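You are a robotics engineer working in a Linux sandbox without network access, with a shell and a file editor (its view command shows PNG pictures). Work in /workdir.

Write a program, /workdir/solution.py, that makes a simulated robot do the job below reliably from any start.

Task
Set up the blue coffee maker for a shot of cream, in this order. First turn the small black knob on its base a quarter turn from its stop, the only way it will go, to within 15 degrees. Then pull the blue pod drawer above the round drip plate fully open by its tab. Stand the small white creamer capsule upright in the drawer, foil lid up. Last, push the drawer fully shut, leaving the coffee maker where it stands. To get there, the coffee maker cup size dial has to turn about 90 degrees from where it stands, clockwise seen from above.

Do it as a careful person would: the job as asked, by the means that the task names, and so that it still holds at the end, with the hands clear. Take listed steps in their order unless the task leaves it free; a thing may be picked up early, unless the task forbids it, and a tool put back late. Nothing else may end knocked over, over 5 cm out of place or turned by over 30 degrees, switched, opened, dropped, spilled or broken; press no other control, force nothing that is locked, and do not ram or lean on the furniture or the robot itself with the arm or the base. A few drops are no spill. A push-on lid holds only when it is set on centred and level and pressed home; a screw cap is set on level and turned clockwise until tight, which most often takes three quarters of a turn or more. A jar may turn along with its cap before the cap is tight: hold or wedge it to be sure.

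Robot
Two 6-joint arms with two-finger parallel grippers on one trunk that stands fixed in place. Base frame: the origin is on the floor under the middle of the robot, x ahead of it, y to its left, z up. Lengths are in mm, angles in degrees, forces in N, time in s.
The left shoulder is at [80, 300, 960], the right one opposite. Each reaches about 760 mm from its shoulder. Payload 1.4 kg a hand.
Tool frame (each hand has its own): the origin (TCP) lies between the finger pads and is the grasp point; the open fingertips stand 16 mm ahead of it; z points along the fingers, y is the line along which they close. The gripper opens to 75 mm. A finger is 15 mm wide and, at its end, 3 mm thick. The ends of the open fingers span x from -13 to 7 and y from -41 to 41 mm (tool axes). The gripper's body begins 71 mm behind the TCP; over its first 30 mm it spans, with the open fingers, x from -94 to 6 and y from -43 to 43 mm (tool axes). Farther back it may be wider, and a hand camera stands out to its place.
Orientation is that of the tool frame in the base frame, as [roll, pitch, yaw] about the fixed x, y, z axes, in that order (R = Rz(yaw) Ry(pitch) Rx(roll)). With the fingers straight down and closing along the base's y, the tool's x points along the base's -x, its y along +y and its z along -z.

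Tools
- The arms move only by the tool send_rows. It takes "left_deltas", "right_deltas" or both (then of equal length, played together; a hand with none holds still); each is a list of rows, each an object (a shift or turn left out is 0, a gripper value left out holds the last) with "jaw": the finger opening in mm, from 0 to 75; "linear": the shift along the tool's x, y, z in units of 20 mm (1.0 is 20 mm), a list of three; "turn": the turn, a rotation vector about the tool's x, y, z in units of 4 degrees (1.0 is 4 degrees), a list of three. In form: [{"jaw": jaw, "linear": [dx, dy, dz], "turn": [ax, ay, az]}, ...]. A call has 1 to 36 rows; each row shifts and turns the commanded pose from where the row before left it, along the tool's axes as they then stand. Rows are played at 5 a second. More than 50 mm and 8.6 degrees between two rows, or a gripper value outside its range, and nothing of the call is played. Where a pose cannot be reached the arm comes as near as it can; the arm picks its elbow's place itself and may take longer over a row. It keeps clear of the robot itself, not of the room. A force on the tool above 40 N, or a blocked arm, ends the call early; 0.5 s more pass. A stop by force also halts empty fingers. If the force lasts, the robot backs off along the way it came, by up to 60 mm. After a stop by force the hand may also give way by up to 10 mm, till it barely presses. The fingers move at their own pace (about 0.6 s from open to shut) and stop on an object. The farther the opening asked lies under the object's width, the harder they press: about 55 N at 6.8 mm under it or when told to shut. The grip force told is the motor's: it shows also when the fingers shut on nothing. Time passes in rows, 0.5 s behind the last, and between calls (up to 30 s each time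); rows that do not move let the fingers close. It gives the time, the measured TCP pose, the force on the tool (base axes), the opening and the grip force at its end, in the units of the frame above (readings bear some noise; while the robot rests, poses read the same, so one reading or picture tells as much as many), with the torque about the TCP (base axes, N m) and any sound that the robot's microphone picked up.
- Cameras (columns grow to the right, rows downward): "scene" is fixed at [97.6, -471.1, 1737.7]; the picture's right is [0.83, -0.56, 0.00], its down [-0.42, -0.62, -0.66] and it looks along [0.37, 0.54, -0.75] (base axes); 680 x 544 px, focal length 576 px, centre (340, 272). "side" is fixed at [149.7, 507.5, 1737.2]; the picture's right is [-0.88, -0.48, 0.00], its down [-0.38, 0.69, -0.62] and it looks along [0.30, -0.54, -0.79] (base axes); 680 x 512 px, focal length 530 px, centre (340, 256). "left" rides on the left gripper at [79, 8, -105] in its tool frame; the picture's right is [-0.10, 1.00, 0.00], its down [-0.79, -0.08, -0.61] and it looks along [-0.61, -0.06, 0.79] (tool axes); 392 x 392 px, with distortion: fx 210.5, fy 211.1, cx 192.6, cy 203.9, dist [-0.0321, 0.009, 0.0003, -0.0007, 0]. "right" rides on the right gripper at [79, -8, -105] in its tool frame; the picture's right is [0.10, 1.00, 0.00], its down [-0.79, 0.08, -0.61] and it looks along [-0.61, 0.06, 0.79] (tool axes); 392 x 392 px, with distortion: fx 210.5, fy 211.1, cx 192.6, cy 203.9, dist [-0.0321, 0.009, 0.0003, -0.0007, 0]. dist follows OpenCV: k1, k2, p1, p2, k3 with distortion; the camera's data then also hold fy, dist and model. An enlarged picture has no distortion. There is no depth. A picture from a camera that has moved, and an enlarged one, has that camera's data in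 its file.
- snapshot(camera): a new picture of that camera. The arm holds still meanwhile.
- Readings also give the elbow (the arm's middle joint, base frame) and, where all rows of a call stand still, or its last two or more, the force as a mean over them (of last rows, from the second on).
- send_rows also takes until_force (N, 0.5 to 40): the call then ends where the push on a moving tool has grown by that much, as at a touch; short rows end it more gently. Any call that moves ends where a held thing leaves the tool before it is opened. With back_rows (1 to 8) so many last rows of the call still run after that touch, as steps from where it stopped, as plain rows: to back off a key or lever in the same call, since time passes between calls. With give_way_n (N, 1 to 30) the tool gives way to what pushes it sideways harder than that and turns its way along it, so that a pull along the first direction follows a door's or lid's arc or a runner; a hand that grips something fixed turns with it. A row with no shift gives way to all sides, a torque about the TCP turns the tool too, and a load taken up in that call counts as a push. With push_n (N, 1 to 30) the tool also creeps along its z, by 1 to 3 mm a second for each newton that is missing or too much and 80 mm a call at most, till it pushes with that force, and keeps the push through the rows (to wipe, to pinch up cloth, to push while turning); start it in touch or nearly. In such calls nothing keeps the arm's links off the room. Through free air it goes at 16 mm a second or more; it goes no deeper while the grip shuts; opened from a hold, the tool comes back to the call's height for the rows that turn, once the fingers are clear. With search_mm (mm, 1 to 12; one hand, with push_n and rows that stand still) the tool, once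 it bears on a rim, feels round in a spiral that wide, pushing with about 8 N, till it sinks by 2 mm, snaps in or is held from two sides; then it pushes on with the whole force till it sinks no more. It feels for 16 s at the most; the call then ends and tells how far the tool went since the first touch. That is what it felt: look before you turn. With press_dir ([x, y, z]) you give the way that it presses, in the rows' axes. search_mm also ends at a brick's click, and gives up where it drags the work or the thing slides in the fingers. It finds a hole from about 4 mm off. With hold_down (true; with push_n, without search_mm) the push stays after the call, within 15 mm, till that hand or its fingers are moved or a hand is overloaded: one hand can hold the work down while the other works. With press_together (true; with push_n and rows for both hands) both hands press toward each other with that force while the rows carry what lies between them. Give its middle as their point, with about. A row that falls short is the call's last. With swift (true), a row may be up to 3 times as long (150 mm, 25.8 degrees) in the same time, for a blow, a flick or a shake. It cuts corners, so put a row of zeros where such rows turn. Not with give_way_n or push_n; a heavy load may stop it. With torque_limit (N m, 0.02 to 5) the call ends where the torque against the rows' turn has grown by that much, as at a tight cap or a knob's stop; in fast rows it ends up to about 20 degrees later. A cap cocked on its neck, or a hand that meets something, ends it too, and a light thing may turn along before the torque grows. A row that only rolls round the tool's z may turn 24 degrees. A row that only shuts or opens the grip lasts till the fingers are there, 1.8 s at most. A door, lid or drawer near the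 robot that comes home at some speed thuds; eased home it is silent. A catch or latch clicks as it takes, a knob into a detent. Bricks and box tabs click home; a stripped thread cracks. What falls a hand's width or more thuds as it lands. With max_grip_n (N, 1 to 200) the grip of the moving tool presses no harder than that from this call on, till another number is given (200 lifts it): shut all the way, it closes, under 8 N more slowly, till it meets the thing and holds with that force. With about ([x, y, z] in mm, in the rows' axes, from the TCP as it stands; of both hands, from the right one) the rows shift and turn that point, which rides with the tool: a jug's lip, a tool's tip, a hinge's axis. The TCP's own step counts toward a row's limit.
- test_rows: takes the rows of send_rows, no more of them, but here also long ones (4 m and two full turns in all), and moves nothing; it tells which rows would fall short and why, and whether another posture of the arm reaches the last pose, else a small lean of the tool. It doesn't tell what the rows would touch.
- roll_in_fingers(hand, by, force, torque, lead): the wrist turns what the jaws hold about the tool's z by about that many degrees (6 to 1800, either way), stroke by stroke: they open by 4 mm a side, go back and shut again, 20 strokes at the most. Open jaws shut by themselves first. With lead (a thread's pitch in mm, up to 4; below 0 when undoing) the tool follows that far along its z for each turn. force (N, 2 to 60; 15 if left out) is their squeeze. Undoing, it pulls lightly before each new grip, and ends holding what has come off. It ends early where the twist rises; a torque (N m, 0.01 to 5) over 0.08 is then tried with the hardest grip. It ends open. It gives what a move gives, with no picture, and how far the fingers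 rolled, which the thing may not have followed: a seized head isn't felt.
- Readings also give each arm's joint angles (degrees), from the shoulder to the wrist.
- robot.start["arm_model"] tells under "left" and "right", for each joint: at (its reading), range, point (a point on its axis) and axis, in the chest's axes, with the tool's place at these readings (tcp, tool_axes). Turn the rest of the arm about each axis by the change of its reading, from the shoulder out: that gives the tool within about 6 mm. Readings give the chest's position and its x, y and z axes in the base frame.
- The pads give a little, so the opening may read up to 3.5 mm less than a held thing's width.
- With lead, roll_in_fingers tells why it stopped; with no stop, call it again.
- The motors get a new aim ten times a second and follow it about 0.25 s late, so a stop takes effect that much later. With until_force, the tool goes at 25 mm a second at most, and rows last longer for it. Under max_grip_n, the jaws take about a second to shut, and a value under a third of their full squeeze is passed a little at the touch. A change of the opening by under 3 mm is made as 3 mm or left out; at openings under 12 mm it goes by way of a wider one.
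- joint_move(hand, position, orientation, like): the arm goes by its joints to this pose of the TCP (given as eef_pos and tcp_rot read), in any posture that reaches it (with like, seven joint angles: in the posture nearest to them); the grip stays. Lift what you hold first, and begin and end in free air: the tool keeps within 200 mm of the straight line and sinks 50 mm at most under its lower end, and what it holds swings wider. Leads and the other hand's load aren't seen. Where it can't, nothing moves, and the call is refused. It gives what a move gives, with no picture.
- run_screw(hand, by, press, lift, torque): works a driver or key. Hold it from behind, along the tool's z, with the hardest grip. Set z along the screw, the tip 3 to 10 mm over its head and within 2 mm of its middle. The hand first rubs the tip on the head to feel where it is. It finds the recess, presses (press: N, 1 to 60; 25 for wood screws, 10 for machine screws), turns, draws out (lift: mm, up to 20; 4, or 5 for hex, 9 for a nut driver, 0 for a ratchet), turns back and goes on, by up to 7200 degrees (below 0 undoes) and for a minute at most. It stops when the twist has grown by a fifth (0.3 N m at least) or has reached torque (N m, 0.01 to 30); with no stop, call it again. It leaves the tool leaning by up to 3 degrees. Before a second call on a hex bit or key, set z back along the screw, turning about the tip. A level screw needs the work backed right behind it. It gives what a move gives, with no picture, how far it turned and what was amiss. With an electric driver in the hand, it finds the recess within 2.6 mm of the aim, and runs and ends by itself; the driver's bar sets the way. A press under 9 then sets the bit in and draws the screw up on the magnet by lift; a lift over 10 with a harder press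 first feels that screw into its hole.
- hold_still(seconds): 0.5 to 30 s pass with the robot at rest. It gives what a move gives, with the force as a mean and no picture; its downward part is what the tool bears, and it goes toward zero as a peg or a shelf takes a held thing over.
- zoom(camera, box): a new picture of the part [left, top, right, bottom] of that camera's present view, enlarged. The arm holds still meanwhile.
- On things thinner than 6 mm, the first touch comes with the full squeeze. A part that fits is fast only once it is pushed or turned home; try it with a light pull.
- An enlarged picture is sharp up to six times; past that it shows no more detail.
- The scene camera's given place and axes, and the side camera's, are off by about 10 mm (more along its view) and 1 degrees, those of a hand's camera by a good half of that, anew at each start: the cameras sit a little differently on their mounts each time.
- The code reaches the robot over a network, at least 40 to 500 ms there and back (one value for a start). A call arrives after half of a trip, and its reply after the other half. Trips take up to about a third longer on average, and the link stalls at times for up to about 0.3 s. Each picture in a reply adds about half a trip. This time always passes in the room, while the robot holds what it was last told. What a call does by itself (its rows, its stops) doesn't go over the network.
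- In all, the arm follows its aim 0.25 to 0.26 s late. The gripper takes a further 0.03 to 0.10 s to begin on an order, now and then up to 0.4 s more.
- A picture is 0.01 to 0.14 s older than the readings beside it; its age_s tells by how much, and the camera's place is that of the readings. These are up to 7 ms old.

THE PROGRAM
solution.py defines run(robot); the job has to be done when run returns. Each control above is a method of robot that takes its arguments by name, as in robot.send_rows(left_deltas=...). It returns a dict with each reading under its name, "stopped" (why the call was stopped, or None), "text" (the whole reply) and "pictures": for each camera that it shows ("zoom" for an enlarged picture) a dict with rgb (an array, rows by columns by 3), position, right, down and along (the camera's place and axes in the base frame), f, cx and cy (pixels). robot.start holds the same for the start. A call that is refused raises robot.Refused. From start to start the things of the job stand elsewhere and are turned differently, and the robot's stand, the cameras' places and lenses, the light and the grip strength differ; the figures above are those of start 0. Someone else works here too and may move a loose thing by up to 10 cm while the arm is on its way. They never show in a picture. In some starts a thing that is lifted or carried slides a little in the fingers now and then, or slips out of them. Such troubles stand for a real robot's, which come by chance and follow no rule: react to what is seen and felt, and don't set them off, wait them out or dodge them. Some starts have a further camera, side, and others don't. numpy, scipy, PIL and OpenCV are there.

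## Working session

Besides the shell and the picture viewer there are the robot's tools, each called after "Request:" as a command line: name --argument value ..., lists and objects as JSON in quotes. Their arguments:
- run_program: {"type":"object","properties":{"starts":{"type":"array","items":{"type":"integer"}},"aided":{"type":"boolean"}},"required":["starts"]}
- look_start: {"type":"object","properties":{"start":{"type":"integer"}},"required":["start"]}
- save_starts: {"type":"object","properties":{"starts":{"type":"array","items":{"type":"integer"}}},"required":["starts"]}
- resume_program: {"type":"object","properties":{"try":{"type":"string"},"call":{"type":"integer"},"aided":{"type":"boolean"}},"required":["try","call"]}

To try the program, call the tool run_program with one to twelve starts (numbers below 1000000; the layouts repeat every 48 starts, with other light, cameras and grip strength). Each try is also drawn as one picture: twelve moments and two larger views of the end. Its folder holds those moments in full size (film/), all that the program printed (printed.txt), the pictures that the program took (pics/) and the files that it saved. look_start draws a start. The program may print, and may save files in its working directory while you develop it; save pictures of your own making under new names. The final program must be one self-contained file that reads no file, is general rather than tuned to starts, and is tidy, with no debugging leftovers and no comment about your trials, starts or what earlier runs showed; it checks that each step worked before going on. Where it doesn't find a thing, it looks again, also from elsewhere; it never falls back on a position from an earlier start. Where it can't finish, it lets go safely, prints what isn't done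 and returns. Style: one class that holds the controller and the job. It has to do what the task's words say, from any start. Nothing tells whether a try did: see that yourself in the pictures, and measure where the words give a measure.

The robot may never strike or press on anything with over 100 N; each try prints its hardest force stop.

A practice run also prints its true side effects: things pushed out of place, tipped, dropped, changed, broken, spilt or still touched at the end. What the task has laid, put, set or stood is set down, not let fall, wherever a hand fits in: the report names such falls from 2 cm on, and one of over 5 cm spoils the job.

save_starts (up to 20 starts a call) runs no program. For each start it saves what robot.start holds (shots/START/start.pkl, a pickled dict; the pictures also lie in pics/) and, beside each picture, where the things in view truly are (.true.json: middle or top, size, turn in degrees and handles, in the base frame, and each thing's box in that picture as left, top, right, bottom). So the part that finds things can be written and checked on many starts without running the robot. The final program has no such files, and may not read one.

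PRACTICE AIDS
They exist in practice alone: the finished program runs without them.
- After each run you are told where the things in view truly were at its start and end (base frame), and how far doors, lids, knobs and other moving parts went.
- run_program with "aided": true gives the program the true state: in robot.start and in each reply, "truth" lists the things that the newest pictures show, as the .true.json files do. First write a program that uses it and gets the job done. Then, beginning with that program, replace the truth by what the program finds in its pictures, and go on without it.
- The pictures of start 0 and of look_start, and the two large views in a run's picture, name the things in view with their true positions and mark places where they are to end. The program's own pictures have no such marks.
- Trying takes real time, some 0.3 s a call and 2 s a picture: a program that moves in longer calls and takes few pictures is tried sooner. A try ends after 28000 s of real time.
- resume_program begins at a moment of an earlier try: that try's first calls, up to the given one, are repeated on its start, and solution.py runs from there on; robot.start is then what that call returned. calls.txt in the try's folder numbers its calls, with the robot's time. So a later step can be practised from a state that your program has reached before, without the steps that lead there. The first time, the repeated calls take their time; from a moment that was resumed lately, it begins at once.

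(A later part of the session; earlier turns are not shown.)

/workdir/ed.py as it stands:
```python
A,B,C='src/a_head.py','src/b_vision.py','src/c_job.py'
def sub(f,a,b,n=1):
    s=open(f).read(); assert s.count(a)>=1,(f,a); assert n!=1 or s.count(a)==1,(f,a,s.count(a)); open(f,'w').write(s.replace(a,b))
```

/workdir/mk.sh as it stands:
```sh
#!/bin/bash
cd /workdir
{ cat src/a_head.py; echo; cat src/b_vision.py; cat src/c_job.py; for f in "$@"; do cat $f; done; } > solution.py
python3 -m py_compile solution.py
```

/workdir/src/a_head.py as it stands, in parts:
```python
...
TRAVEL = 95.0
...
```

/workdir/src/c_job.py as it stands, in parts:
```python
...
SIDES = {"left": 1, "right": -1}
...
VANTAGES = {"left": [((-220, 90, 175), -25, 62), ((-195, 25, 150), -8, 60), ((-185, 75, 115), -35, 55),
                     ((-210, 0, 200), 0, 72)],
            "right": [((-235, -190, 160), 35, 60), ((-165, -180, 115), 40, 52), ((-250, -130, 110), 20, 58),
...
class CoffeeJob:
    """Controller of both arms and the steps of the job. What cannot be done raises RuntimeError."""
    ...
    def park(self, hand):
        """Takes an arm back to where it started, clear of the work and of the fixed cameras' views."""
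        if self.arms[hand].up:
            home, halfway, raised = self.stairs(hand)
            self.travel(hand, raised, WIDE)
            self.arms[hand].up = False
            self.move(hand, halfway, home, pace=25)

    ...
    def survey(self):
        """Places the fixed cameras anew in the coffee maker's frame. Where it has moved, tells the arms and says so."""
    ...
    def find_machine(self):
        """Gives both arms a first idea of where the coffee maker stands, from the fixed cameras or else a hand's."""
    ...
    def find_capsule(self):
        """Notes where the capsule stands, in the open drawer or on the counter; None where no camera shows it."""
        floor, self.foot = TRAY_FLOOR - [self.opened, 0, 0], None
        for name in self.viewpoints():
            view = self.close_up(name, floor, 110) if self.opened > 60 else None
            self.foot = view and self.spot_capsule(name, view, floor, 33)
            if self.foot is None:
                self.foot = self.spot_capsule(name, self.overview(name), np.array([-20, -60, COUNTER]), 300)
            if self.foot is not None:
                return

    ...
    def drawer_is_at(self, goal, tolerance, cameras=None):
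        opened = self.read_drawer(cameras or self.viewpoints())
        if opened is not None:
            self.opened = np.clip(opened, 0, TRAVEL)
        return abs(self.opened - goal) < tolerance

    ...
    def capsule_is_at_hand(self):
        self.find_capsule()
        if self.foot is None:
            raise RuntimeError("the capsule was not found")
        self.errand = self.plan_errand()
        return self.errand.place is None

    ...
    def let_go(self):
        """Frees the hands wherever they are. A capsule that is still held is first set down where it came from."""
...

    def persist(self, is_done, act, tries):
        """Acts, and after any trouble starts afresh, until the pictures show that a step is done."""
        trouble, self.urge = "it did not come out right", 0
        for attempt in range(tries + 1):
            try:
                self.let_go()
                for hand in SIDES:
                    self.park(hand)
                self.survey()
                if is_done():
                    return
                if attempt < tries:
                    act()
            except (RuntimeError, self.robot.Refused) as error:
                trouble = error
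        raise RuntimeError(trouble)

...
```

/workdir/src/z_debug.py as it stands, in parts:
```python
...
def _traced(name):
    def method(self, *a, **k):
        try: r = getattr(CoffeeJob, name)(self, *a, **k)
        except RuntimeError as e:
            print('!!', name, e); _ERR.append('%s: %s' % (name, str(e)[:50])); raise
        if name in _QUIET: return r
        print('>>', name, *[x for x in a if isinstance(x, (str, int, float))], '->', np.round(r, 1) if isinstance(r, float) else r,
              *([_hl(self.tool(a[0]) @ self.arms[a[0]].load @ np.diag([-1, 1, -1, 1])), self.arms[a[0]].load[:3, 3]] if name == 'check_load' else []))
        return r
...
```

```bash
cd /workdir && python3 - <<'E'
exec(open('ed.py').read())
sub(C,"((-210, 0, 200), 0, 72)]","((-140, 20, 300), -10, 58)]")
sub(C,'''        if self.foot is None:
            raise RuntimeError("the capsule was not found")
        self.errand''','''        if self.foot is None:
            raise LookupError("no upright capsule was found")
        self.errand''')
sub(C,'''            raise RuntimeError("the capsule was not found")
        return self.foot is None''','''            raise LookupError("no upright capsule was found")
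        return self.foot is None''')
s=open(C).read(); i=s.index("    def persist(")
s=s[:i]+'''    def clear_hands(self):
        self.let_go()
        for hand in SIDES:
            self.park(hand)

    def persist(self, is_done, act, tries):
        """Acts, and after any trouble starts afresh, until the pictures show that a step is done."""
        trouble, self.urge = "it did not come out right", 0
        while tries >= 0:
            try:
                self.clear_hands()
                self.survey()
                if is_done():
                    return
                if tries > 0:
                    act()
            except LookupError as error:
                trouble, tries = error, min(tries, 1) - 1 if isinstance(trouble, LookupError) else tries
            except (RuntimeError, self.robot.Refused) as error:
                trouble = error
            tries -= 1
        raise RuntimeError(trouble)

    def run(self):
        steps = [("turn the dial a quarter turn", self.dial_is_set, self.turn_dial, 4),
                 ("bring the capsule within reach", self.capsule_is_at_hand, self.ferry, 6),
                 ("open the drawer", lambda: self.drawer_is_at(TRAVEL, 4), self.open_drawer, 4),
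                 ("stand the capsule in the drawer", self.capsule_is_in_drawer, self.load_capsule, 8),
                 ("shut the drawer", lambda: self.drawer_is_at(0, 1.5), self.shut_drawer, 4)]
        try:
            self.find_machine()
            while steps:
                self.persist(*steps[0][1:])
                del steps[0]
        except (RuntimeError, self.robot.Refused) as error:
            print(f"Not done: {'; '.join(step[0] for step in steps)}. Reason: {error}.")
        try:
            self.clear_hands()
        except (RuntimeError, self.robot.Refused) as error:
            print(f"The hands are not clear of the work. Reason: {error}.")


def run(robot):
    CoffeeJob(robot).run()
'''
s=s.replace('''            except LookupError as error:
                trouble, tries = error, min(tries, 1) - 1 if isinstance(trouble, LookupError) else tries
''','''            except LookupError as error:
                if isinstance(trouble, LookupError):
                    break
                trouble = error
''').replace("        while tries >= 0:\n","        for attempt in range(tries + 1):\n").replace("if tries > 0:","if attempt < tries:").replace("            tries -= 1\n","")
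s=s.replace('"""Acts, and after any trouble starts afresh, until the pictures show that a step is done."""','"""Acts, and after any trouble starts afresh, until the pictures show that a step is done.\n\n        Gives up after so many tries, or when a search with all cameras has come to nothing twice.\n        """')
open(C,'w').write(s)
E
sed -i 's/except RuntimeError as e:/except (RuntimeError, LookupError) as e:/' src/z_debug.py; ./mk.sh src/z_debug.py
```

```text
(no output)
```

Request:
run_program --starts '[24,29,31,36,38,47]' --aided true

```text
start 24: the program ran to its end; ended at 180 s after 133 calls; force stops 0; side effects: none; picture: runs/019_start24/film.png
truly, at the start (base frame, mm): coffee maker cup size dial middle [569.0, 49.0, 997.0], turned to 0.0 degrees (shut 0.0, open 120.0); coffee maker pod drawer middle [610.0, 8.0, 1119.0], slid to 0.0 (shut 0.0, open 95.0); plain creamer cup middle [519.0, -117.0, 962.0], turned 1.0 degrees; sideboard drawer middle [581.0, 205.0, 804.0], slid to 0.0 (shut 0.0, open 254.0); mug middle [589.0, 450.0, 1002.0], turned 0.0 degrees; coffee maker brew button middle [559.0, -24.0, 989.0], slid to -0.0 (shut 0.0, open 3.0); silicone bar mat middle [625.0, 225.0, 951.0], turned 0.0 degrees; mug middle [695.0, 332.0, 1001.0], turned -75.0 degrees; coffee maker middle [641.0, 4.0, 1088.0], turned -97.0 degrees
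truly, at the end (base frame, mm): coffee maker cup size dial middle [569.0, 49.0, 997.0], turned to 90.1 degrees (shut 0.0, open 120.0); coffee maker pod drawer middle [610.0, 8.0, 1119.0], slid to 0.0 (shut 0.0, open 95.0); plain creamer cup middle [626.0, 4.0, 1124.0], turned -22.0 degrees; sideboard drawer middle [581.0, 205.0, 804.0], slid to 0.0 (shut 0.0, open 254.0); mug middle [589.0, 450.0, 1002.0], turned 0.0 degrees; silicone bar mat middle [625.0, 225.0, 951.0], turned 0.0 degrees; coffee maker brew button middle [559.0, -25.0, 989.0], slid to -0.0 (shut 0.0, open 3.0); mug middle [695.0, 332.0, 1001.0], turned -75.0 degrees; coffee maker middle [641.0, 4.0, 1088.0], turned -97.0 degrees
truly, parts that move: coffee maker cup size dial turns from 0 (shut) to 120 (open) degrees: 0 at the start, 0 to 90.1 on the way, 90.1 at the end; coffee maker pod drawer slides from 0 (shut) to 95 (open) mm: 0 at the start, 0 to 95 on the way, 0 at the end; sideboard drawer slides from 0 (shut) to 254 (open) mm: 0 at the start, 0 to 0 on the way, 0 at the end; coffee maker brew button slides from 0 (shut) to 3 (open) mm: -0 at the start, -0 to -0 on the way, -0 at the end; coffee maker water lid turns from 0 (shut) to 100 (open) degrees: -0 at the start, -0 to -0 on the way, -0 at the end; air conditioner front grille turns from 0 (shut) to 85 (open) degrees: -0 at the start, -0 to -0 on the way, -0 at the end
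                                                                                                                                                                                                                                                                                                                                                                                                                                                                                                                                                                                                                                                                                                                                                                                                                                                                                                                                                                                                                            
                                                                                                                                                                                                                                                                                                                                                                                                                                                                                                                                                                                                                                                                                                                                                                                                                                                                                                                                                                                                                                                                                                                                                                                                                                                                                                                                                                                                                                                                   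                                                                                        

cpu 37 []

start 29: the program ran to its end; ended at 196 s after 133 calls; force stops 0; side effects: none; picture: runs/019_start29/film.png
truly, at the start (base frame, mm): coffee maker cup size dial middle [569.0, 49.0, 997.0], turned to 0.0 degrees (shut 0.0, open 120.0); coffee maker pod drawer middle [610.0, 8.0, 1119.0], slid to 0.0 (shut 0.0, open 95.0); plain creamer cup middle [653.0, -133.0, 962.0], turned 75.0 degrees; sideboard drawer middle [581.0, 205.0, 804.0], slid to 0.0 (shut 0.0, open 254.0); mug middle [589.0, 450.0, 1002.0], turned 0.0 degrees; silicone bar mat middle [625.0, 225.0, 951.0], turned 0.0 degrees; coffee maker brew button middle [559.0, -24.0, 989.0], slid to -0.0 (shut 0.0, open 3.0); mug middle [695.0, 332.0, 1001.0], turned -75.0 degrees; coffee maker middle [641.0, 4.0, 1088.0], turned -97.0 degrees
truly, at the end (base frame, mm): coffee maker cup size dial middle [569.0, 50.0, 997.0], turned to 90.5 degrees (shut 0.0, open 120.0); coffee maker pod drawer middle [610.0, 8.0, 1119.0], slid to 0.0 (shut 0.0, open 95.0); plain creamer cup middle [629.0, 5.0, 1124.0], turned 55.0 degrees; sideboard drawer middle [581.0, 205.0, 804.0], slid to 0.0 (shut 0.0, open 254.0); mug middle [589.0, 450.0, 1002.0], turned 0.0 degrees; silicone bar mat middle [625.0, 225.0, 951.0], turned 0.0 degrees; coffee maker brew button middle [559.0, -24.0, 989.0], slid to -0.0 (shut 0.0, open 3.0); mug middle [695.0, 332.0, 1001.0], turned -75.0 degrees; coffee maker middle [641.0, 4.0, 1088.0], turned -97.0 degrees
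truly, parts that move: coffee maker cup size dial turns from 0 (shut) to 120 (open) degrees: 0 at the start, 0 to 90.5 on the way, 90.5 at the end; coffee maker pod drawer slides from 0 (shut) to 95 (open) mm: 0 at the start, 0 to 95 on the way, 0 at the end; sideboard drawer slides from 0 (shut) to 254 (open) mm: 0 at the start, 0 to 0 on the way, 0 at the end; coffee maker brew button slides from 0 (shut) to 3 (open) mm: -0 at the start, -0 to -0 on the way, -0 at the end; coffee maker water lid turns from 0 (shut) to 100 (open) degrees: -0 at the start, -0 to -0 on the way, -0 at the end; air conditioner front grille turns from 0 (shut) to 85 (open) degrees: -0 at the start, -0 to -0 on the way, -0 at the end
                                                                                                                                                                                                                                                                                                                                                                                                                                                                                                                                                                                                                                                                                                                                                                                                                                                                                                                                                                                                                            
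                                                                                                                                                                                                                                                                                                                                                                                                                                                                                                                                                                                                                                                                                                                                                                                                                                                                                                                                                                                                                                                                                                                                                                                                                                                                                                                                                                                                                                                                                                                                                           

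cpu 38 []

start 31: the program ran to its end; ended at 244 s after 160 calls; force stops 0; side effects: none; picture: runs/019_start31/film.png
truly, at the start (base frame, mm): coffee maker cup size dial middle [569.0, 149.0, 997.0], turned to 0.0 degrees (shut 0.0, open 120.0); coffee maker pod drawer middle [610.0, 108.0, 1119.0], slid to 0.0 (shut 0.0, open 95.0); plain creamer cup middle [634.0, -14.0, 962.0], turned 67.0 degrees; sideboard drawer middle [581.0, 305.0, 804.0], slid to 0.0 (shut 0.0, open 254.0); silicone bar mat middle [625.0, 325.0, 951.0], turned 0.0 degrees; coffee maker brew button middle [559.0, 76.0, 989.0], slid to -0.0 (shut 0.0, open 3.0); mug middle [589.0, 550.0, 1002.0], turned 0.0 degrees; mug middle [695.0, 432.0, 1001.0], turned -75.0 degrees
truly, at the end (base frame, mm): coffee maker cup size dial middle [569.0, 150.0, 997.0], turned to 90.2 degrees (shut 0.0, open 120.0); coffee maker pod drawer middle [610.0, 108.0, 1119.0], slid to 0.0 (shut 0.0, open 95.0); plain creamer cup middle [628.0, 107.0, 1124.0], turned 88.0 degrees; sideboard drawer middle [581.0, 305.0, 804.0], slid to 0.0 (shut 0.0, open 254.0); silicone bar mat middle [625.0, 325.0, 951.0], turned 0.0 degrees; coffee maker brew button middle [559.0, 77.0, 989.0], slid to -0.0 (shut 0.0, open 3.0); mug middle [589.0, 550.0, 1002.0], turned 0.0 degrees; mug middle [695.0, 432.0, 1001.0], turned -75.0 degrees
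truly, parts that move: coffee maker cup size dial turns from 0 (shut) to 120 (open) degrees: 0 at the start, 0 to 90.2 on the way, 90.2 at the end; coffee maker pod drawer slides from 0 (shut) to 95 (open) mm: 0 at the start, 0 to 94.7 on the way, 0 at the end; sideboard drawer slides from 0 (shut) to 254 (open) mm: 0 at the start, 0 to 0 on the way, 0 at the end; coffee maker brew button slides from 0 (shut) to 3 (open) mm: -0 at the start, -0 to -0 on the way, -0 at the end; coffee maker water lid turns from 0 (shut) to 100 (open) degrees: -0 at the start, -0 to -0 on the way, -0 at the end; air conditioner front grille turns from 0 (shut) to 85 (open) degrees: -0 at the start, -0 to -0 on the way, -0 at the end
                                                                                                                                                                                                                                                                                                                                                                                                                                                                                                                                                                                                                                                                                                                                                                                                                                                                                                                                                                                                                            
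                                                                                                                                                                                                                                                                                                                                                                                                                                                                                                                                                                                                                                                                                                                                                                                                                                                                                                                                                                                                                                                                                                                                                                                                                                                                                                                                                                                                                                                                                                                                                           

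cpu 43 []

start 36: the program ran to its end; ended at 248 s after 159 calls; force stops 0; side effects: none; picture: runs/019_start36/film.png
truly, at the start (base frame, mm): coffee maker cup size dial middle [619.0, 149.0, 997.0], turned to 0.0 degrees (shut 0.0, open 120.0); coffee maker pod drawer middle [660.0, 108.0, 1119.0], slid to 0.0 (shut 0.0, open 95.0); plain creamer cup middle [637.0, -15.0, 962.0], turned 3.0 degrees; sideboard drawer middle [631.0, 305.0, 804.0], slid to 0.0 (shut 0.0, open 254.0); silicone bar mat middle [675.0, 325.0, 951.0], turned 0.0 degrees; coffee maker brew button middle [609.0, 76.0, 989.0], slid to -0.0 (shut 0.0, open 3.0); mug middle [639.0, 550.0, 1002.0], turned 0.0 degrees; mug middle [745.0, 432.0, 1001.0], turned -75.0 degrees; coffee maker middle [691.0, 104.0, 1088.0], turned -97.0 degrees
truly, at the end (base frame, mm): coffee maker cup size dial middle [618.0, 149.0, 997.0], turned to 89.9 degrees (shut 0.0, open 120.0); coffee maker pod drawer middle [660.0, 107.0, 1119.0], slid to 0.0 (shut 0.0, open 95.0); plain creamer cup middle [679.0, 106.0, 1124.0], turned 19.0 degrees; sideboard drawer middle [631.0, 305.0, 804.0], slid to 0.0 (shut 0.0, open 254.0); silicone bar mat middle [675.0, 325.0, 951.0], turned 0.0 degrees; coffee maker brew button middle [609.0, 75.0, 989.0], slid to -0.0 (shut 0.0, open 3.0); mug middle [639.0, 550.0, 1002.0], turned 0.0 degrees; mug middle [745.0, 432.0, 1001.0], turned -75.0 degrees; coffee maker middle [691.0, 104.0, 1088.0], turned -97.0 degrees
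truly, parts that move: coffee maker cup size dial turns from 0 (shut) to 120 (open) degrees: 0 at the start, 0 to 89.9 on the way, 89.9 at the end; coffee maker pod drawer slides from 0 (shut) to 95 (open) mm: 0 at the start, 0 to 95 on the way, 0 at the end; sideboard drawer slides from 0 (shut) to 254 (open) mm: 0 at the start, 0 to 0 on the way, 0 at the end; coffee maker brew button slides from 0 (shut) to 3 (open) mm: -0 at the start, -0 to -0 on the way, -0 at the end; coffee maker water lid turns from 0 (shut) to 100 (open) degrees: -0 at the start, -0 to -0 on the way, -0 at the end; air conditioner front grille turns from 0 (shut) to 85 (open) degrees: -0 at the start, -0 to -0 on the way, -0 at the end
                                                                                                                                                                                                                                                                                                                                                                                                                                                                                                                                                                                                                                                                                                                                                                                                                                                                                                                                                                                                                            
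                                                                                                                                                                                                                                                                                                                                                                                                                                                                                                                                                                                                                                                                                                                                                                                                                                                                                                                                                                                                                                                                                                                                                                                                                                                                                                                                                                                                                                                                                                                                                           

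cpu 43 []

start 38: the program ran to its end; ended at 186 s after 136 calls; force stops 0; side effects: none; picture: runs/019_start38/film.png
truly, at the start (base frame, mm): coffee maker cup size dial middle [569.0, 99.0, 997.0], turned to 0.0 degrees (shut 0.0, open 120.0); coffee maker pod drawer middle [610.0, 58.0, 1119.0], slid to 0.0 (shut 0.0, open 95.0); plain creamer cup middle [614.0, -92.0, 962.0], turned -14.0 degrees; sideboard drawer middle [581.0, 255.0, 804.0], slid to 0.0 (shut 0.0, open 254.0); silicone bar mat middle [625.0, 275.0, 951.0], turned 0.0 degrees; mug middle [589.0, 500.0, 1002.0], turned 0.0 degrees; coffee maker brew button middle [559.0, 26.0, 989.0], slid to -0.0 (shut 0.0, open 3.0); mug middle [695.0, 382.0, 1001.0], turned -75.0 degrees
truly, at the end (base frame, mm): coffee maker cup size dial middle [570.0, 101.0, 997.0], turned to 90.2 degrees (shut 0.0, open 120.0); coffee maker pod drawer middle [610.0, 59.0, 1119.0], slid to 0.1 (shut 0.0, open 95.0); plain creamer cup middle [632.0, 56.0, 1124.0], turned -44.0 degrees; sideboard drawer middle [581.0, 255.0, 804.0], slid to 0.0 (shut 0.0, open 254.0); silicone bar mat middle [625.0, 275.0, 951.0], turned 0.0 degrees; mug middle [589.0, 500.0, 1002.0], turned 0.0 degrees; coffee maker brew button middle [559.0, 27.0, 989.0], slid to -0.0 (shut 0.0, open 3.0); mug middle [695.0, 382.0, 1001.0], turned -75.0 degrees
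truly, parts that move: coffee maker cup size dial turns from 0 (shut) to 120 (open) degrees: 0 at the start, 0 to 90.2 on the way, 90.2 at the end; coffee maker pod drawer slides from 0 (shut) to 95 (open) mm: 0 at the start, 0 to 95 on the way, 0.1 at the end; sideboard drawer slides from 0 (shut) to 254 (open) mm: 0 at the start, 0 to 0 on the way, 0 at the end; coffee maker brew button slides from 0 (shut) to 3 (open) mm: -0 at the start, -0 to -0 on the way, -0 at the end; coffee maker water lid turns from 0 (shut) to 100 (open) degrees: -0 at the start, -0 to -0 on the way, -0 at the end; air conditioner front grille turns from 0 (shut) to 85 (open) degrees: -0 at the start, -0 to -0 on the way, -0 at the end
                                                                                                                                                                                                                                                                                                                                                                                                                                                                                                                                                                                                                                                                                                                                                                                                                                                                                                                                                                                                                            
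                                                                                                                                                                                                                                                                                                                                                                                                                                                                                                                                                                                                                                                                                                                                                                                                                                                                                                                                                                                                                                                                                                                                                                                                                                                                                                                                                                                                                                                                                                                                                           

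cpu 36 []

start 47: the program ran to its end; ended at 242 s after 131 calls; force stops 0; side effects: none; picture: runs/019_start47/film.png
truly, at the start (base frame, mm): coffee maker cup size dial middle [619.0, 99.0, 997.0], turned to 0.0 degrees (shut 0.0, open 120.0); coffee maker pod drawer middle [660.0, 58.0, 1119.0], slid to 0.0 (shut 0.0, open 95.0); plain creamer cup middle [573.0, -63.0, 962.0], turned -34.0 degrees; sideboard drawer middle [631.0, 255.0, 804.0], slid to 0.0 (shut 0.0, open 254.0); silicone bar mat middle [675.0, 275.0, 951.0], turned 0.0 degrees; mug middle [639.0, 500.0, 1002.0], turned 0.0 degrees; coffee maker brew button middle [609.0, 26.0, 989.0], slid to -0.0 (shut 0.0, open 3.0); mug middle [745.0, 382.0, 1001.0], turned -75.0 degrees
truly, at the end (base frame, mm): coffee maker cup size dial middle [619.0, 99.0, 997.0], turned to 89.7 degrees (shut 0.0, open 120.0); coffee maker pod drawer middle [660.0, 58.0, 1119.0], slid to 0.0 (shut 0.0, open 95.0); plain creamer cup middle [679.0, 56.0, 1124.0], turned -30.0 degrees; sideboard drawer middle [631.0, 255.0, 804.0], slid to 0.0 (shut 0.0, open 254.0); silicone bar mat middle [675.0, 275.0, 951.0], turned 0.0 degrees; mug middle [639.0, 500.0, 1002.0], turned 0.0 degrees; coffee maker brew button middle [609.0, 26.0, 989.0], slid to -0.0 (shut 0.0, open 3.0); mug middle [745.0, 382.0, 1001.0], turned -75.0 degrees
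truly, parts that move: coffee maker cup size dial turns from 0 (shut) to 120 (open) degrees: 0 at the start, 0 to 89.7 on the way, 89.7 at the end; coffee maker pod drawer slides from 0 (shut) to 95 (open) mm: 0 at the start, 0 to 95 on the way, 0 at the end; sideboard drawer slides from 0 (shut) to 254 (open) mm: 0 at the start, 0 to 0 on the way, 0 at the end; coffee maker brew button slides from 0 (shut) to 3 (open) mm: -0 at the start, -0 to -0 on the way, -0 at the end; coffee maker water lid turns from 0 (shut) to 100 (open) degrees: -0 at the start, -0 to -0 on the way, -0 at the end; air conditioner front grille turns from 0 (shut) to 85 (open) degrees: -0 at the start, -0 to -0 on the way, -0 at the end
                                                                                                                                                                                                                                                                                                                                                                                                                                                                                                                                                                                                                                                                                                                                                                                                                                                                                                                                                                                                                            
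                                                                                                                                                                                                                                                                                                                                                                                                                                                                                                                                                                                                                                                                                                                                                                                                                                                                                                                                                                                                                                                                                                                                                                                                                                                                                                                                                                                                                                                                                                                                                           

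cpu 34 []
```

```bash
cd /workdir && cat mk.sh && wc -l src/*.py && cat src/a_head.py
```

```text
#!/bin/bash
cd /workdir
{ cat src/a_head.py; echo; cat src/b_vision.py; cat src/c_job.py; for f in "$@"; do cat $f; done; } > solution.py
python3 -m py_compile solution.py
  255 src/a_head.py
  343 src/b_vision.py
  696 src/c_job.py
   24 src/x1.py
   15 src/x2.py
   24 src/x3.py
    3 src/y_noside.py
   64 src/z_debug.py
 1424 total
"""Sets up the pod coffee maker: turn the dial, open the drawer, load the creamer capsule, shut the drawer.

All work is planned in the coffee maker's frame: origin under its middle, x toward its back, y to the left, z up.
A solid model of the coffee maker is fitted to the pictures. That places the fixed cameras in this frame and,
through the hand cameras, tells how far each arm's joints truly are from their readings.
Lengths are in mm and angles in degrees; poses are 4 x 4 matrices.
"""
import itertools
from types import SimpleNamespace

import cv2
import numpy as np
from scipy.ndimage import maximum_filter
from scipy.spatial import ConvexHull
from scipy.spatial.transform import Rotation

# ---------------------------------------------------------------- poses

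def spin(degrees):
    """Rotation matrix of a rotation vector, or of each of several."""
    return Rotation.from_rotvec(np.asarray(degrees, float), degrees=True).as_matrix()


def spin_of(rotation):
    """Rotation vector of a rotation matrix."""
    return Rotation.from_matrix(rotation).as_rotvec(degrees=True)


def pose_of(place=(0, 0, 0), rotation=np.eye(3)):
    pose = np.eye(4)
    pose[:3, :3], pose[:3, 3] = rotation, place
    return pose


def inverse(pose):
    return pose_of(-pose[:3, :3].T @ pose[:3, 3], pose[:3, :3].T)


def carried(pose, points):
    return np.asarray(points, float) @ pose[:3, :3].T + pose[:3, 3]


def shifted(pose, shift):
    return pose_of(pose[:3, 3] + shift, pose[:3, :3])


def level(heading):
    return np.array([np.cos(np.radians(heading)), np.sin(np.radians(heading)), 0.0])


def tool_at(point, heading, lean, pad=(0, 0, 0)):
    """Tool pose whose fingers close level, lean from straight down toward a heading and have `pad` at a point."""
    rotation = spin([0, 0, heading]) @ spin([0, -lean, 0]) @ np.diag([-1.0, 1.0, -1.0])
    return pose_of(np.asarray(point, float) - rotation @ np.asarray(pad, float), rotation)


def heading_of(pose):
    return np.degrees(np.arctan2(-pose[0, 1], pose[1, 1]))


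def lean_of(pose):
    return 180 - tilt_of(pose)


def tilt_of(pose):
    return np.degrees(np.arccos(np.clip(pose[2, 2], -1, 1)))


def backed(pose, back, up):
    """A tool pose drawn back, level, against its heading, and raised."""
    ahead = np.cross(pose[:3, 1], [0, 0, 1])
    return shifted(pose, -back * ahead / np.linalg.norm(ahead) + [0, 0, up])


def between(first, last, pace, turn_pace):
    """Evenly spaced poses after the first one up to the last."""
    shift, turn = last[:3, 3] - first[:3, 3], spin_of(last[:3, :3] @ first[:3, :3].T)
    count = int(np.ceil(max(np.linalg.norm(shift) / pace, np.linalg.norm(turn) / turn_pace, 1)))
    return [pose_of(first[:3, 3] + shift * k / count, spin(turn * k / count) @ first[:3, :3])
            for k in range(1, count + 1)]


def wrapped(angle):
    return (angle + 180) % 360 - 180


# ---------------------------------------------------------------- arms

MOVING = [0, 1, 3, 4, 5, 6]
ELBOW = 2
LEAST_ELBOW = 24.0
STRAIGHTEST = 18.0
FRICTION = np.array([0.17, 0.65, 0.45, 0.35, 0.35, 0.25])


def read_pose(reading, hand):
    return pose_of(reading[hand + "_eef_pos"],
                   Rotation.from_euler("xyz", reading[hand + "_tcp_rot"], degrees=True).as_matrix())


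def chain_of(start, hand):
    """The joint axes of an arm in the base frame, at the readings of the start."""
    model = start["arm_model"][hand]
    chest = pose_of(start["chest position"], np.array(start["chest axes"], float).T)
    at, limits, points, axes = (np.array(model[key], float)[MOVING] for key in ("at", "range", "point", "axis"))
    limits[ELBOW, 0] = LEAST_ELBOW
    tool = chest @ pose_of(model["tcp"], Rotation.from_matrix(np.array(model["tool_axes"]).T).as_matrix())
    return SimpleNamespace(at=at, limits=limits, points=carried(chest, points), axes=axes @ chest[:3, :3].T, tool=tool)


def forward(chain, joints):
    """Tool pose, and its shift and turn for each degree of each joint."""
    pose, points, axes = np.eye(4), [], []
    for point, axis, turn in zip(chain.points, chain.axes, spin(chain.axes * (joints - chain.at)[:, None])):
        points.append(carried(pose, point))
        axes.append(pose[:3, :3] @ axis)
        pose = pose @ pose_of(point - turn @ point, turn)
    tool = pose @ chain.tool
    return tool, np.c_[np.radians(np.cross(axes, tool[:3, 3] - points)), axes].T


def solve(chain, target, joints):
    """Joint angles near the given ones that bring the tool to a pose, or nearest to it, and how far they miss it."""
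    weights = np.array([1, 1, 1, 3, 3, 3.0])
    for _ in range(30):
        tool, slopes = forward(chain, joints)
        miss = weights * np.r_[target[:3, 3] - tool[:3, 3], spin_of(target[:3, :3] @ tool[:3, :3].T)]
        slopes = slopes * weights[:, None]
        step = np.linalg.solve(slopes.T @ slopes + 0.01 * np.eye(6), slopes.T @ miss)
        if joints[ELBOW] + step[ELBOW] < STRAIGHTEST:
            bend = STRAIGHTEST - joints[ELBOW]
            others = np.delete(slopes, ELBOW, 1)
            step = np.linalg.solve(others.T @ others + 0.01 * np.eye(5), others.T @ (miss - bend * slopes[:, ELBOW]))
            step = np.insert(step, ELBOW, bend)
        if np.abs(step).max() < 0.003:
            break
        joints = joints + step * min(1, 20 / np.abs(step).max())
    return joints, np.linalg.norm(miss)


# ---------------------------------------------------------------- shapes

BLUE, OTHER, FOIL, CUP, AIR = range(5)


def block(xs, ys, zs, radius=0.0):
    """Corners of a box with rounded edges."""
    octant = np.array([(i, j, 3 - i - j) for i in range(4) for j in range(4 - i)], float)
    octant /= np.linalg.norm(octant, axis=1, keepdims=True)
    spans = np.array([xs, ys, zs], float)
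    corner = np.ptp(spans, axis=1) / 2 - radius + radius * octant
    return np.vstack([spans.mean(1) + corner * signs for signs in itertools.product((-1, 1), repeat=3)])


def lathe(x, y, *rings, count=32):
    """Points on upright rings, each given as (radius, height)."""
    angles = np.linspace(0, 2 * np.pi, count, endpoint=False)
    return np.vstack([np.c_[x + r * np.cos(angles), y + r * np.sin(angles), np.full(count, z)] for r, z in rings])


def solid(material, corners):
    planes = np.unique(np.round(ConvexHull(corners).equations, 5), axis=0)
    return SimpleNamespace(material=material, corners=corners, planes=planes)


def slid(part, shift):
    planes = np.c_[part.planes[:, :3], part.planes[:, 3] - part.planes[:, :3] @ shift]
    return SimpleNamespace(material=part.material, corners=part.corners + shift, planes=planes)


KNOB = np.array([-77.0, 36.1, 45.2])
KNOB_TOP = 49.5
TAB = np.array([-85.0, 0.0, 169.5])
DRAWER_FACE = np.array([-68.6, 0.0, 170.0])
TRAVEL = 95.0
TRAY_FLOOR = np.array([-11.0, 0.0, 158.0])
COUNTER = -3.0
CAPSULE_HEIGHT = 24.0
CAPSULE_RADIUS = 19.0
MIDDLE = np.array([-40.0, 0.0, 110.0])

HOUSING = [
    solid(BLUE, block((-97.8, 98.7), (-62.3, 62.3), (0.1, 34), 13.3)),
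    solid(BLUE, block((54.6, 98), (-57.9, 57.9), (30, 269.6), 16.2)),
    solid(BLUE, lathe(-6.7, 0, (60.2, 186.6), (60.2, 222.8))),
    solid(OTHER, lathe(-6.7, 0, (61.1, 222.8), (61.1, 258), (59.5, 281.3))),
    solid(OTHER, block((-80, -60), (-15, 15), (272, 280))),
    solid(BLUE, block((-36.8, 62), (45.7, 53.7), (147.6, 187), 1.5)),
    solid(BLUE, block((-36.8, 62), (-53.7, -45.7), (147.6, 187), 1.5)),
    solid(OTHER, lathe(*KNOB[:2], (7.6, 41.2), (9.6, 43.2), (9.6, 47.1), (7.6, 49.1), count=16)),
    solid(OTHER, lathe(*KNOB[:2], (4.8, 34), (4.8, 41.2), count=16)),
    solid(OTHER, lathe(-78, -38.2, (8.8, 34), (8.8, 38.9), count=16)),
]
DRAWER = [
    solid(BLUE, block((-68.6, -62.2), (-45.1, 45.1), (151.9, 188.3), 2)),
    solid(BLUE, block((-94.9, -67.6), (-12.2, 12.2), (162.7, 176.4), 3.7)),
    solid(OTHER, np.minimum(block((-62.2, 38), (-41.5, 41.5), (154.5, 195), 7), [np.inf, np.inf, 185])),
]
HOLLOW_DRAWER = DRAWER[:2] + [solid(OTHER, block(*spans)) for spans in (
    ((-62.2, 38), (-41.5, 41.5), (154.5, 158)), ((34, 38), (-41.5, 41.5), (154.5, 185)),
    ((-62.2, 38), (38, 41.5), (154.5, 185)), ((-62.2, 38), (-41.5, -38), (154.5, 185)))]
CAPSULE = [
    solid(FOIL, lathe(0, 0, (CAPSULE_RADIUS, 22.7), (CAPSULE_RADIUS, CAPSULE_HEIGHT))),
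    solid(CUP, lathe(0, 0, (13, 0), (16, 22.7))),
]

# One finger in the tool frame, y counted from its pad: the outline that the hand camera sees, and its bulk.
FINGER_OUTLINE = np.array([[7.6, 25.6, -55], [7.2, 7.5, -10.8], [7.2, 2.7, 16.3], [6.8, 0, 16], [-6.1, -0.4, 13],
                           [-44.1, 1.9, -28]])
FINGER_BULK = np.vstack([FINGER_OUTLINE, [[-70, 0, -45], [-70, 25, -55], [7, 0, -60], [7, 26, -58]]])
PALM = block((-94, 0), (-65, 65), (-75, -63))
FINGER_PROFILE = np.array([[7, 16], [-4, 16], [-44, -26], [-60, -41], [-80, -49], [-94, -51], [-94, -61], [7, -61]])

CAPSULE_POINTS = np.vstack([part.corners for part in CAPSULE])
FIXED_PARTS = range(len(HOUSING))
DRAWER_FRONT = [len(HOUSING), len(HOUSING) + 1]


def machine_parts(opened, drawer=DRAWER):
    return HOUSING + [slid(part, np.array([-opened, 0, 0])) for part in drawer]


def on_both_fingers(points, width):
    return [points * [1, side, 1] + [0, side * width / 2, 0] for side in (1, -1)]


def lattice(xs, ys, zs, gap=14.0):
    axes = [np.linspace(low, high, int((high - low) / gap) + 2) for low, high in (xs, ys, zs)]
    return np.array(list(itertools.product(*axes)))


def hand_points(width, mount):
    """Points on the fingers, the gripper, the wrist and the camera, in the tool frame."""
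    profile = np.vstack([np.linspace(a, b, int(np.linalg.norm(b - a) / 5) + 1, endpoint=False)
                         for a, b in zip(FINGER_PROFILE, np.roll(FINGER_PROFILE, -1, 0))])
    thickness = np.interp(profile[:, 1], [-61, -11, 16], [30, 7.5, 3])
    finger = np.vstack([np.c_[profile[:, 0], share * thickness, profile[:, 1]] for share in (0, 0.5, 1)])
    return np.vstack(on_both_fingers(finger, width) + [
        lattice((-94, 6), (-48, 48), (-85, -72)),
        lattice((-105, -72), (-14, 14), (-115, -85)),
        lathe(-43, 0, *[(31, z) for z in range(-260, -85, 15)], count=12),
        lattice((-120, -60), (-35, 35), (-270, -170), 25),
        lattice((-10, 70), (-12, 12), (-120, -110)),
        carried(mount, lattice((-12, 12), (-12, 12), (-16, 0))),
    ])


def clearance(points, parts):
    """Distance of each point from the nearest solid or the counter, up to 60 mm."""
    least = np.minimum(points[:, 2] - COUNTER, 60)
    for part in parts:
        near = ((points > part.corners.min(0) - 60) & (points < part.corners.max(0) + 60)).all(1)
        least[near] = np.minimum(least[near], (points[near] @ part.planes[:, :3].T + part.planes[:, 3]).max(1))
    return least
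```

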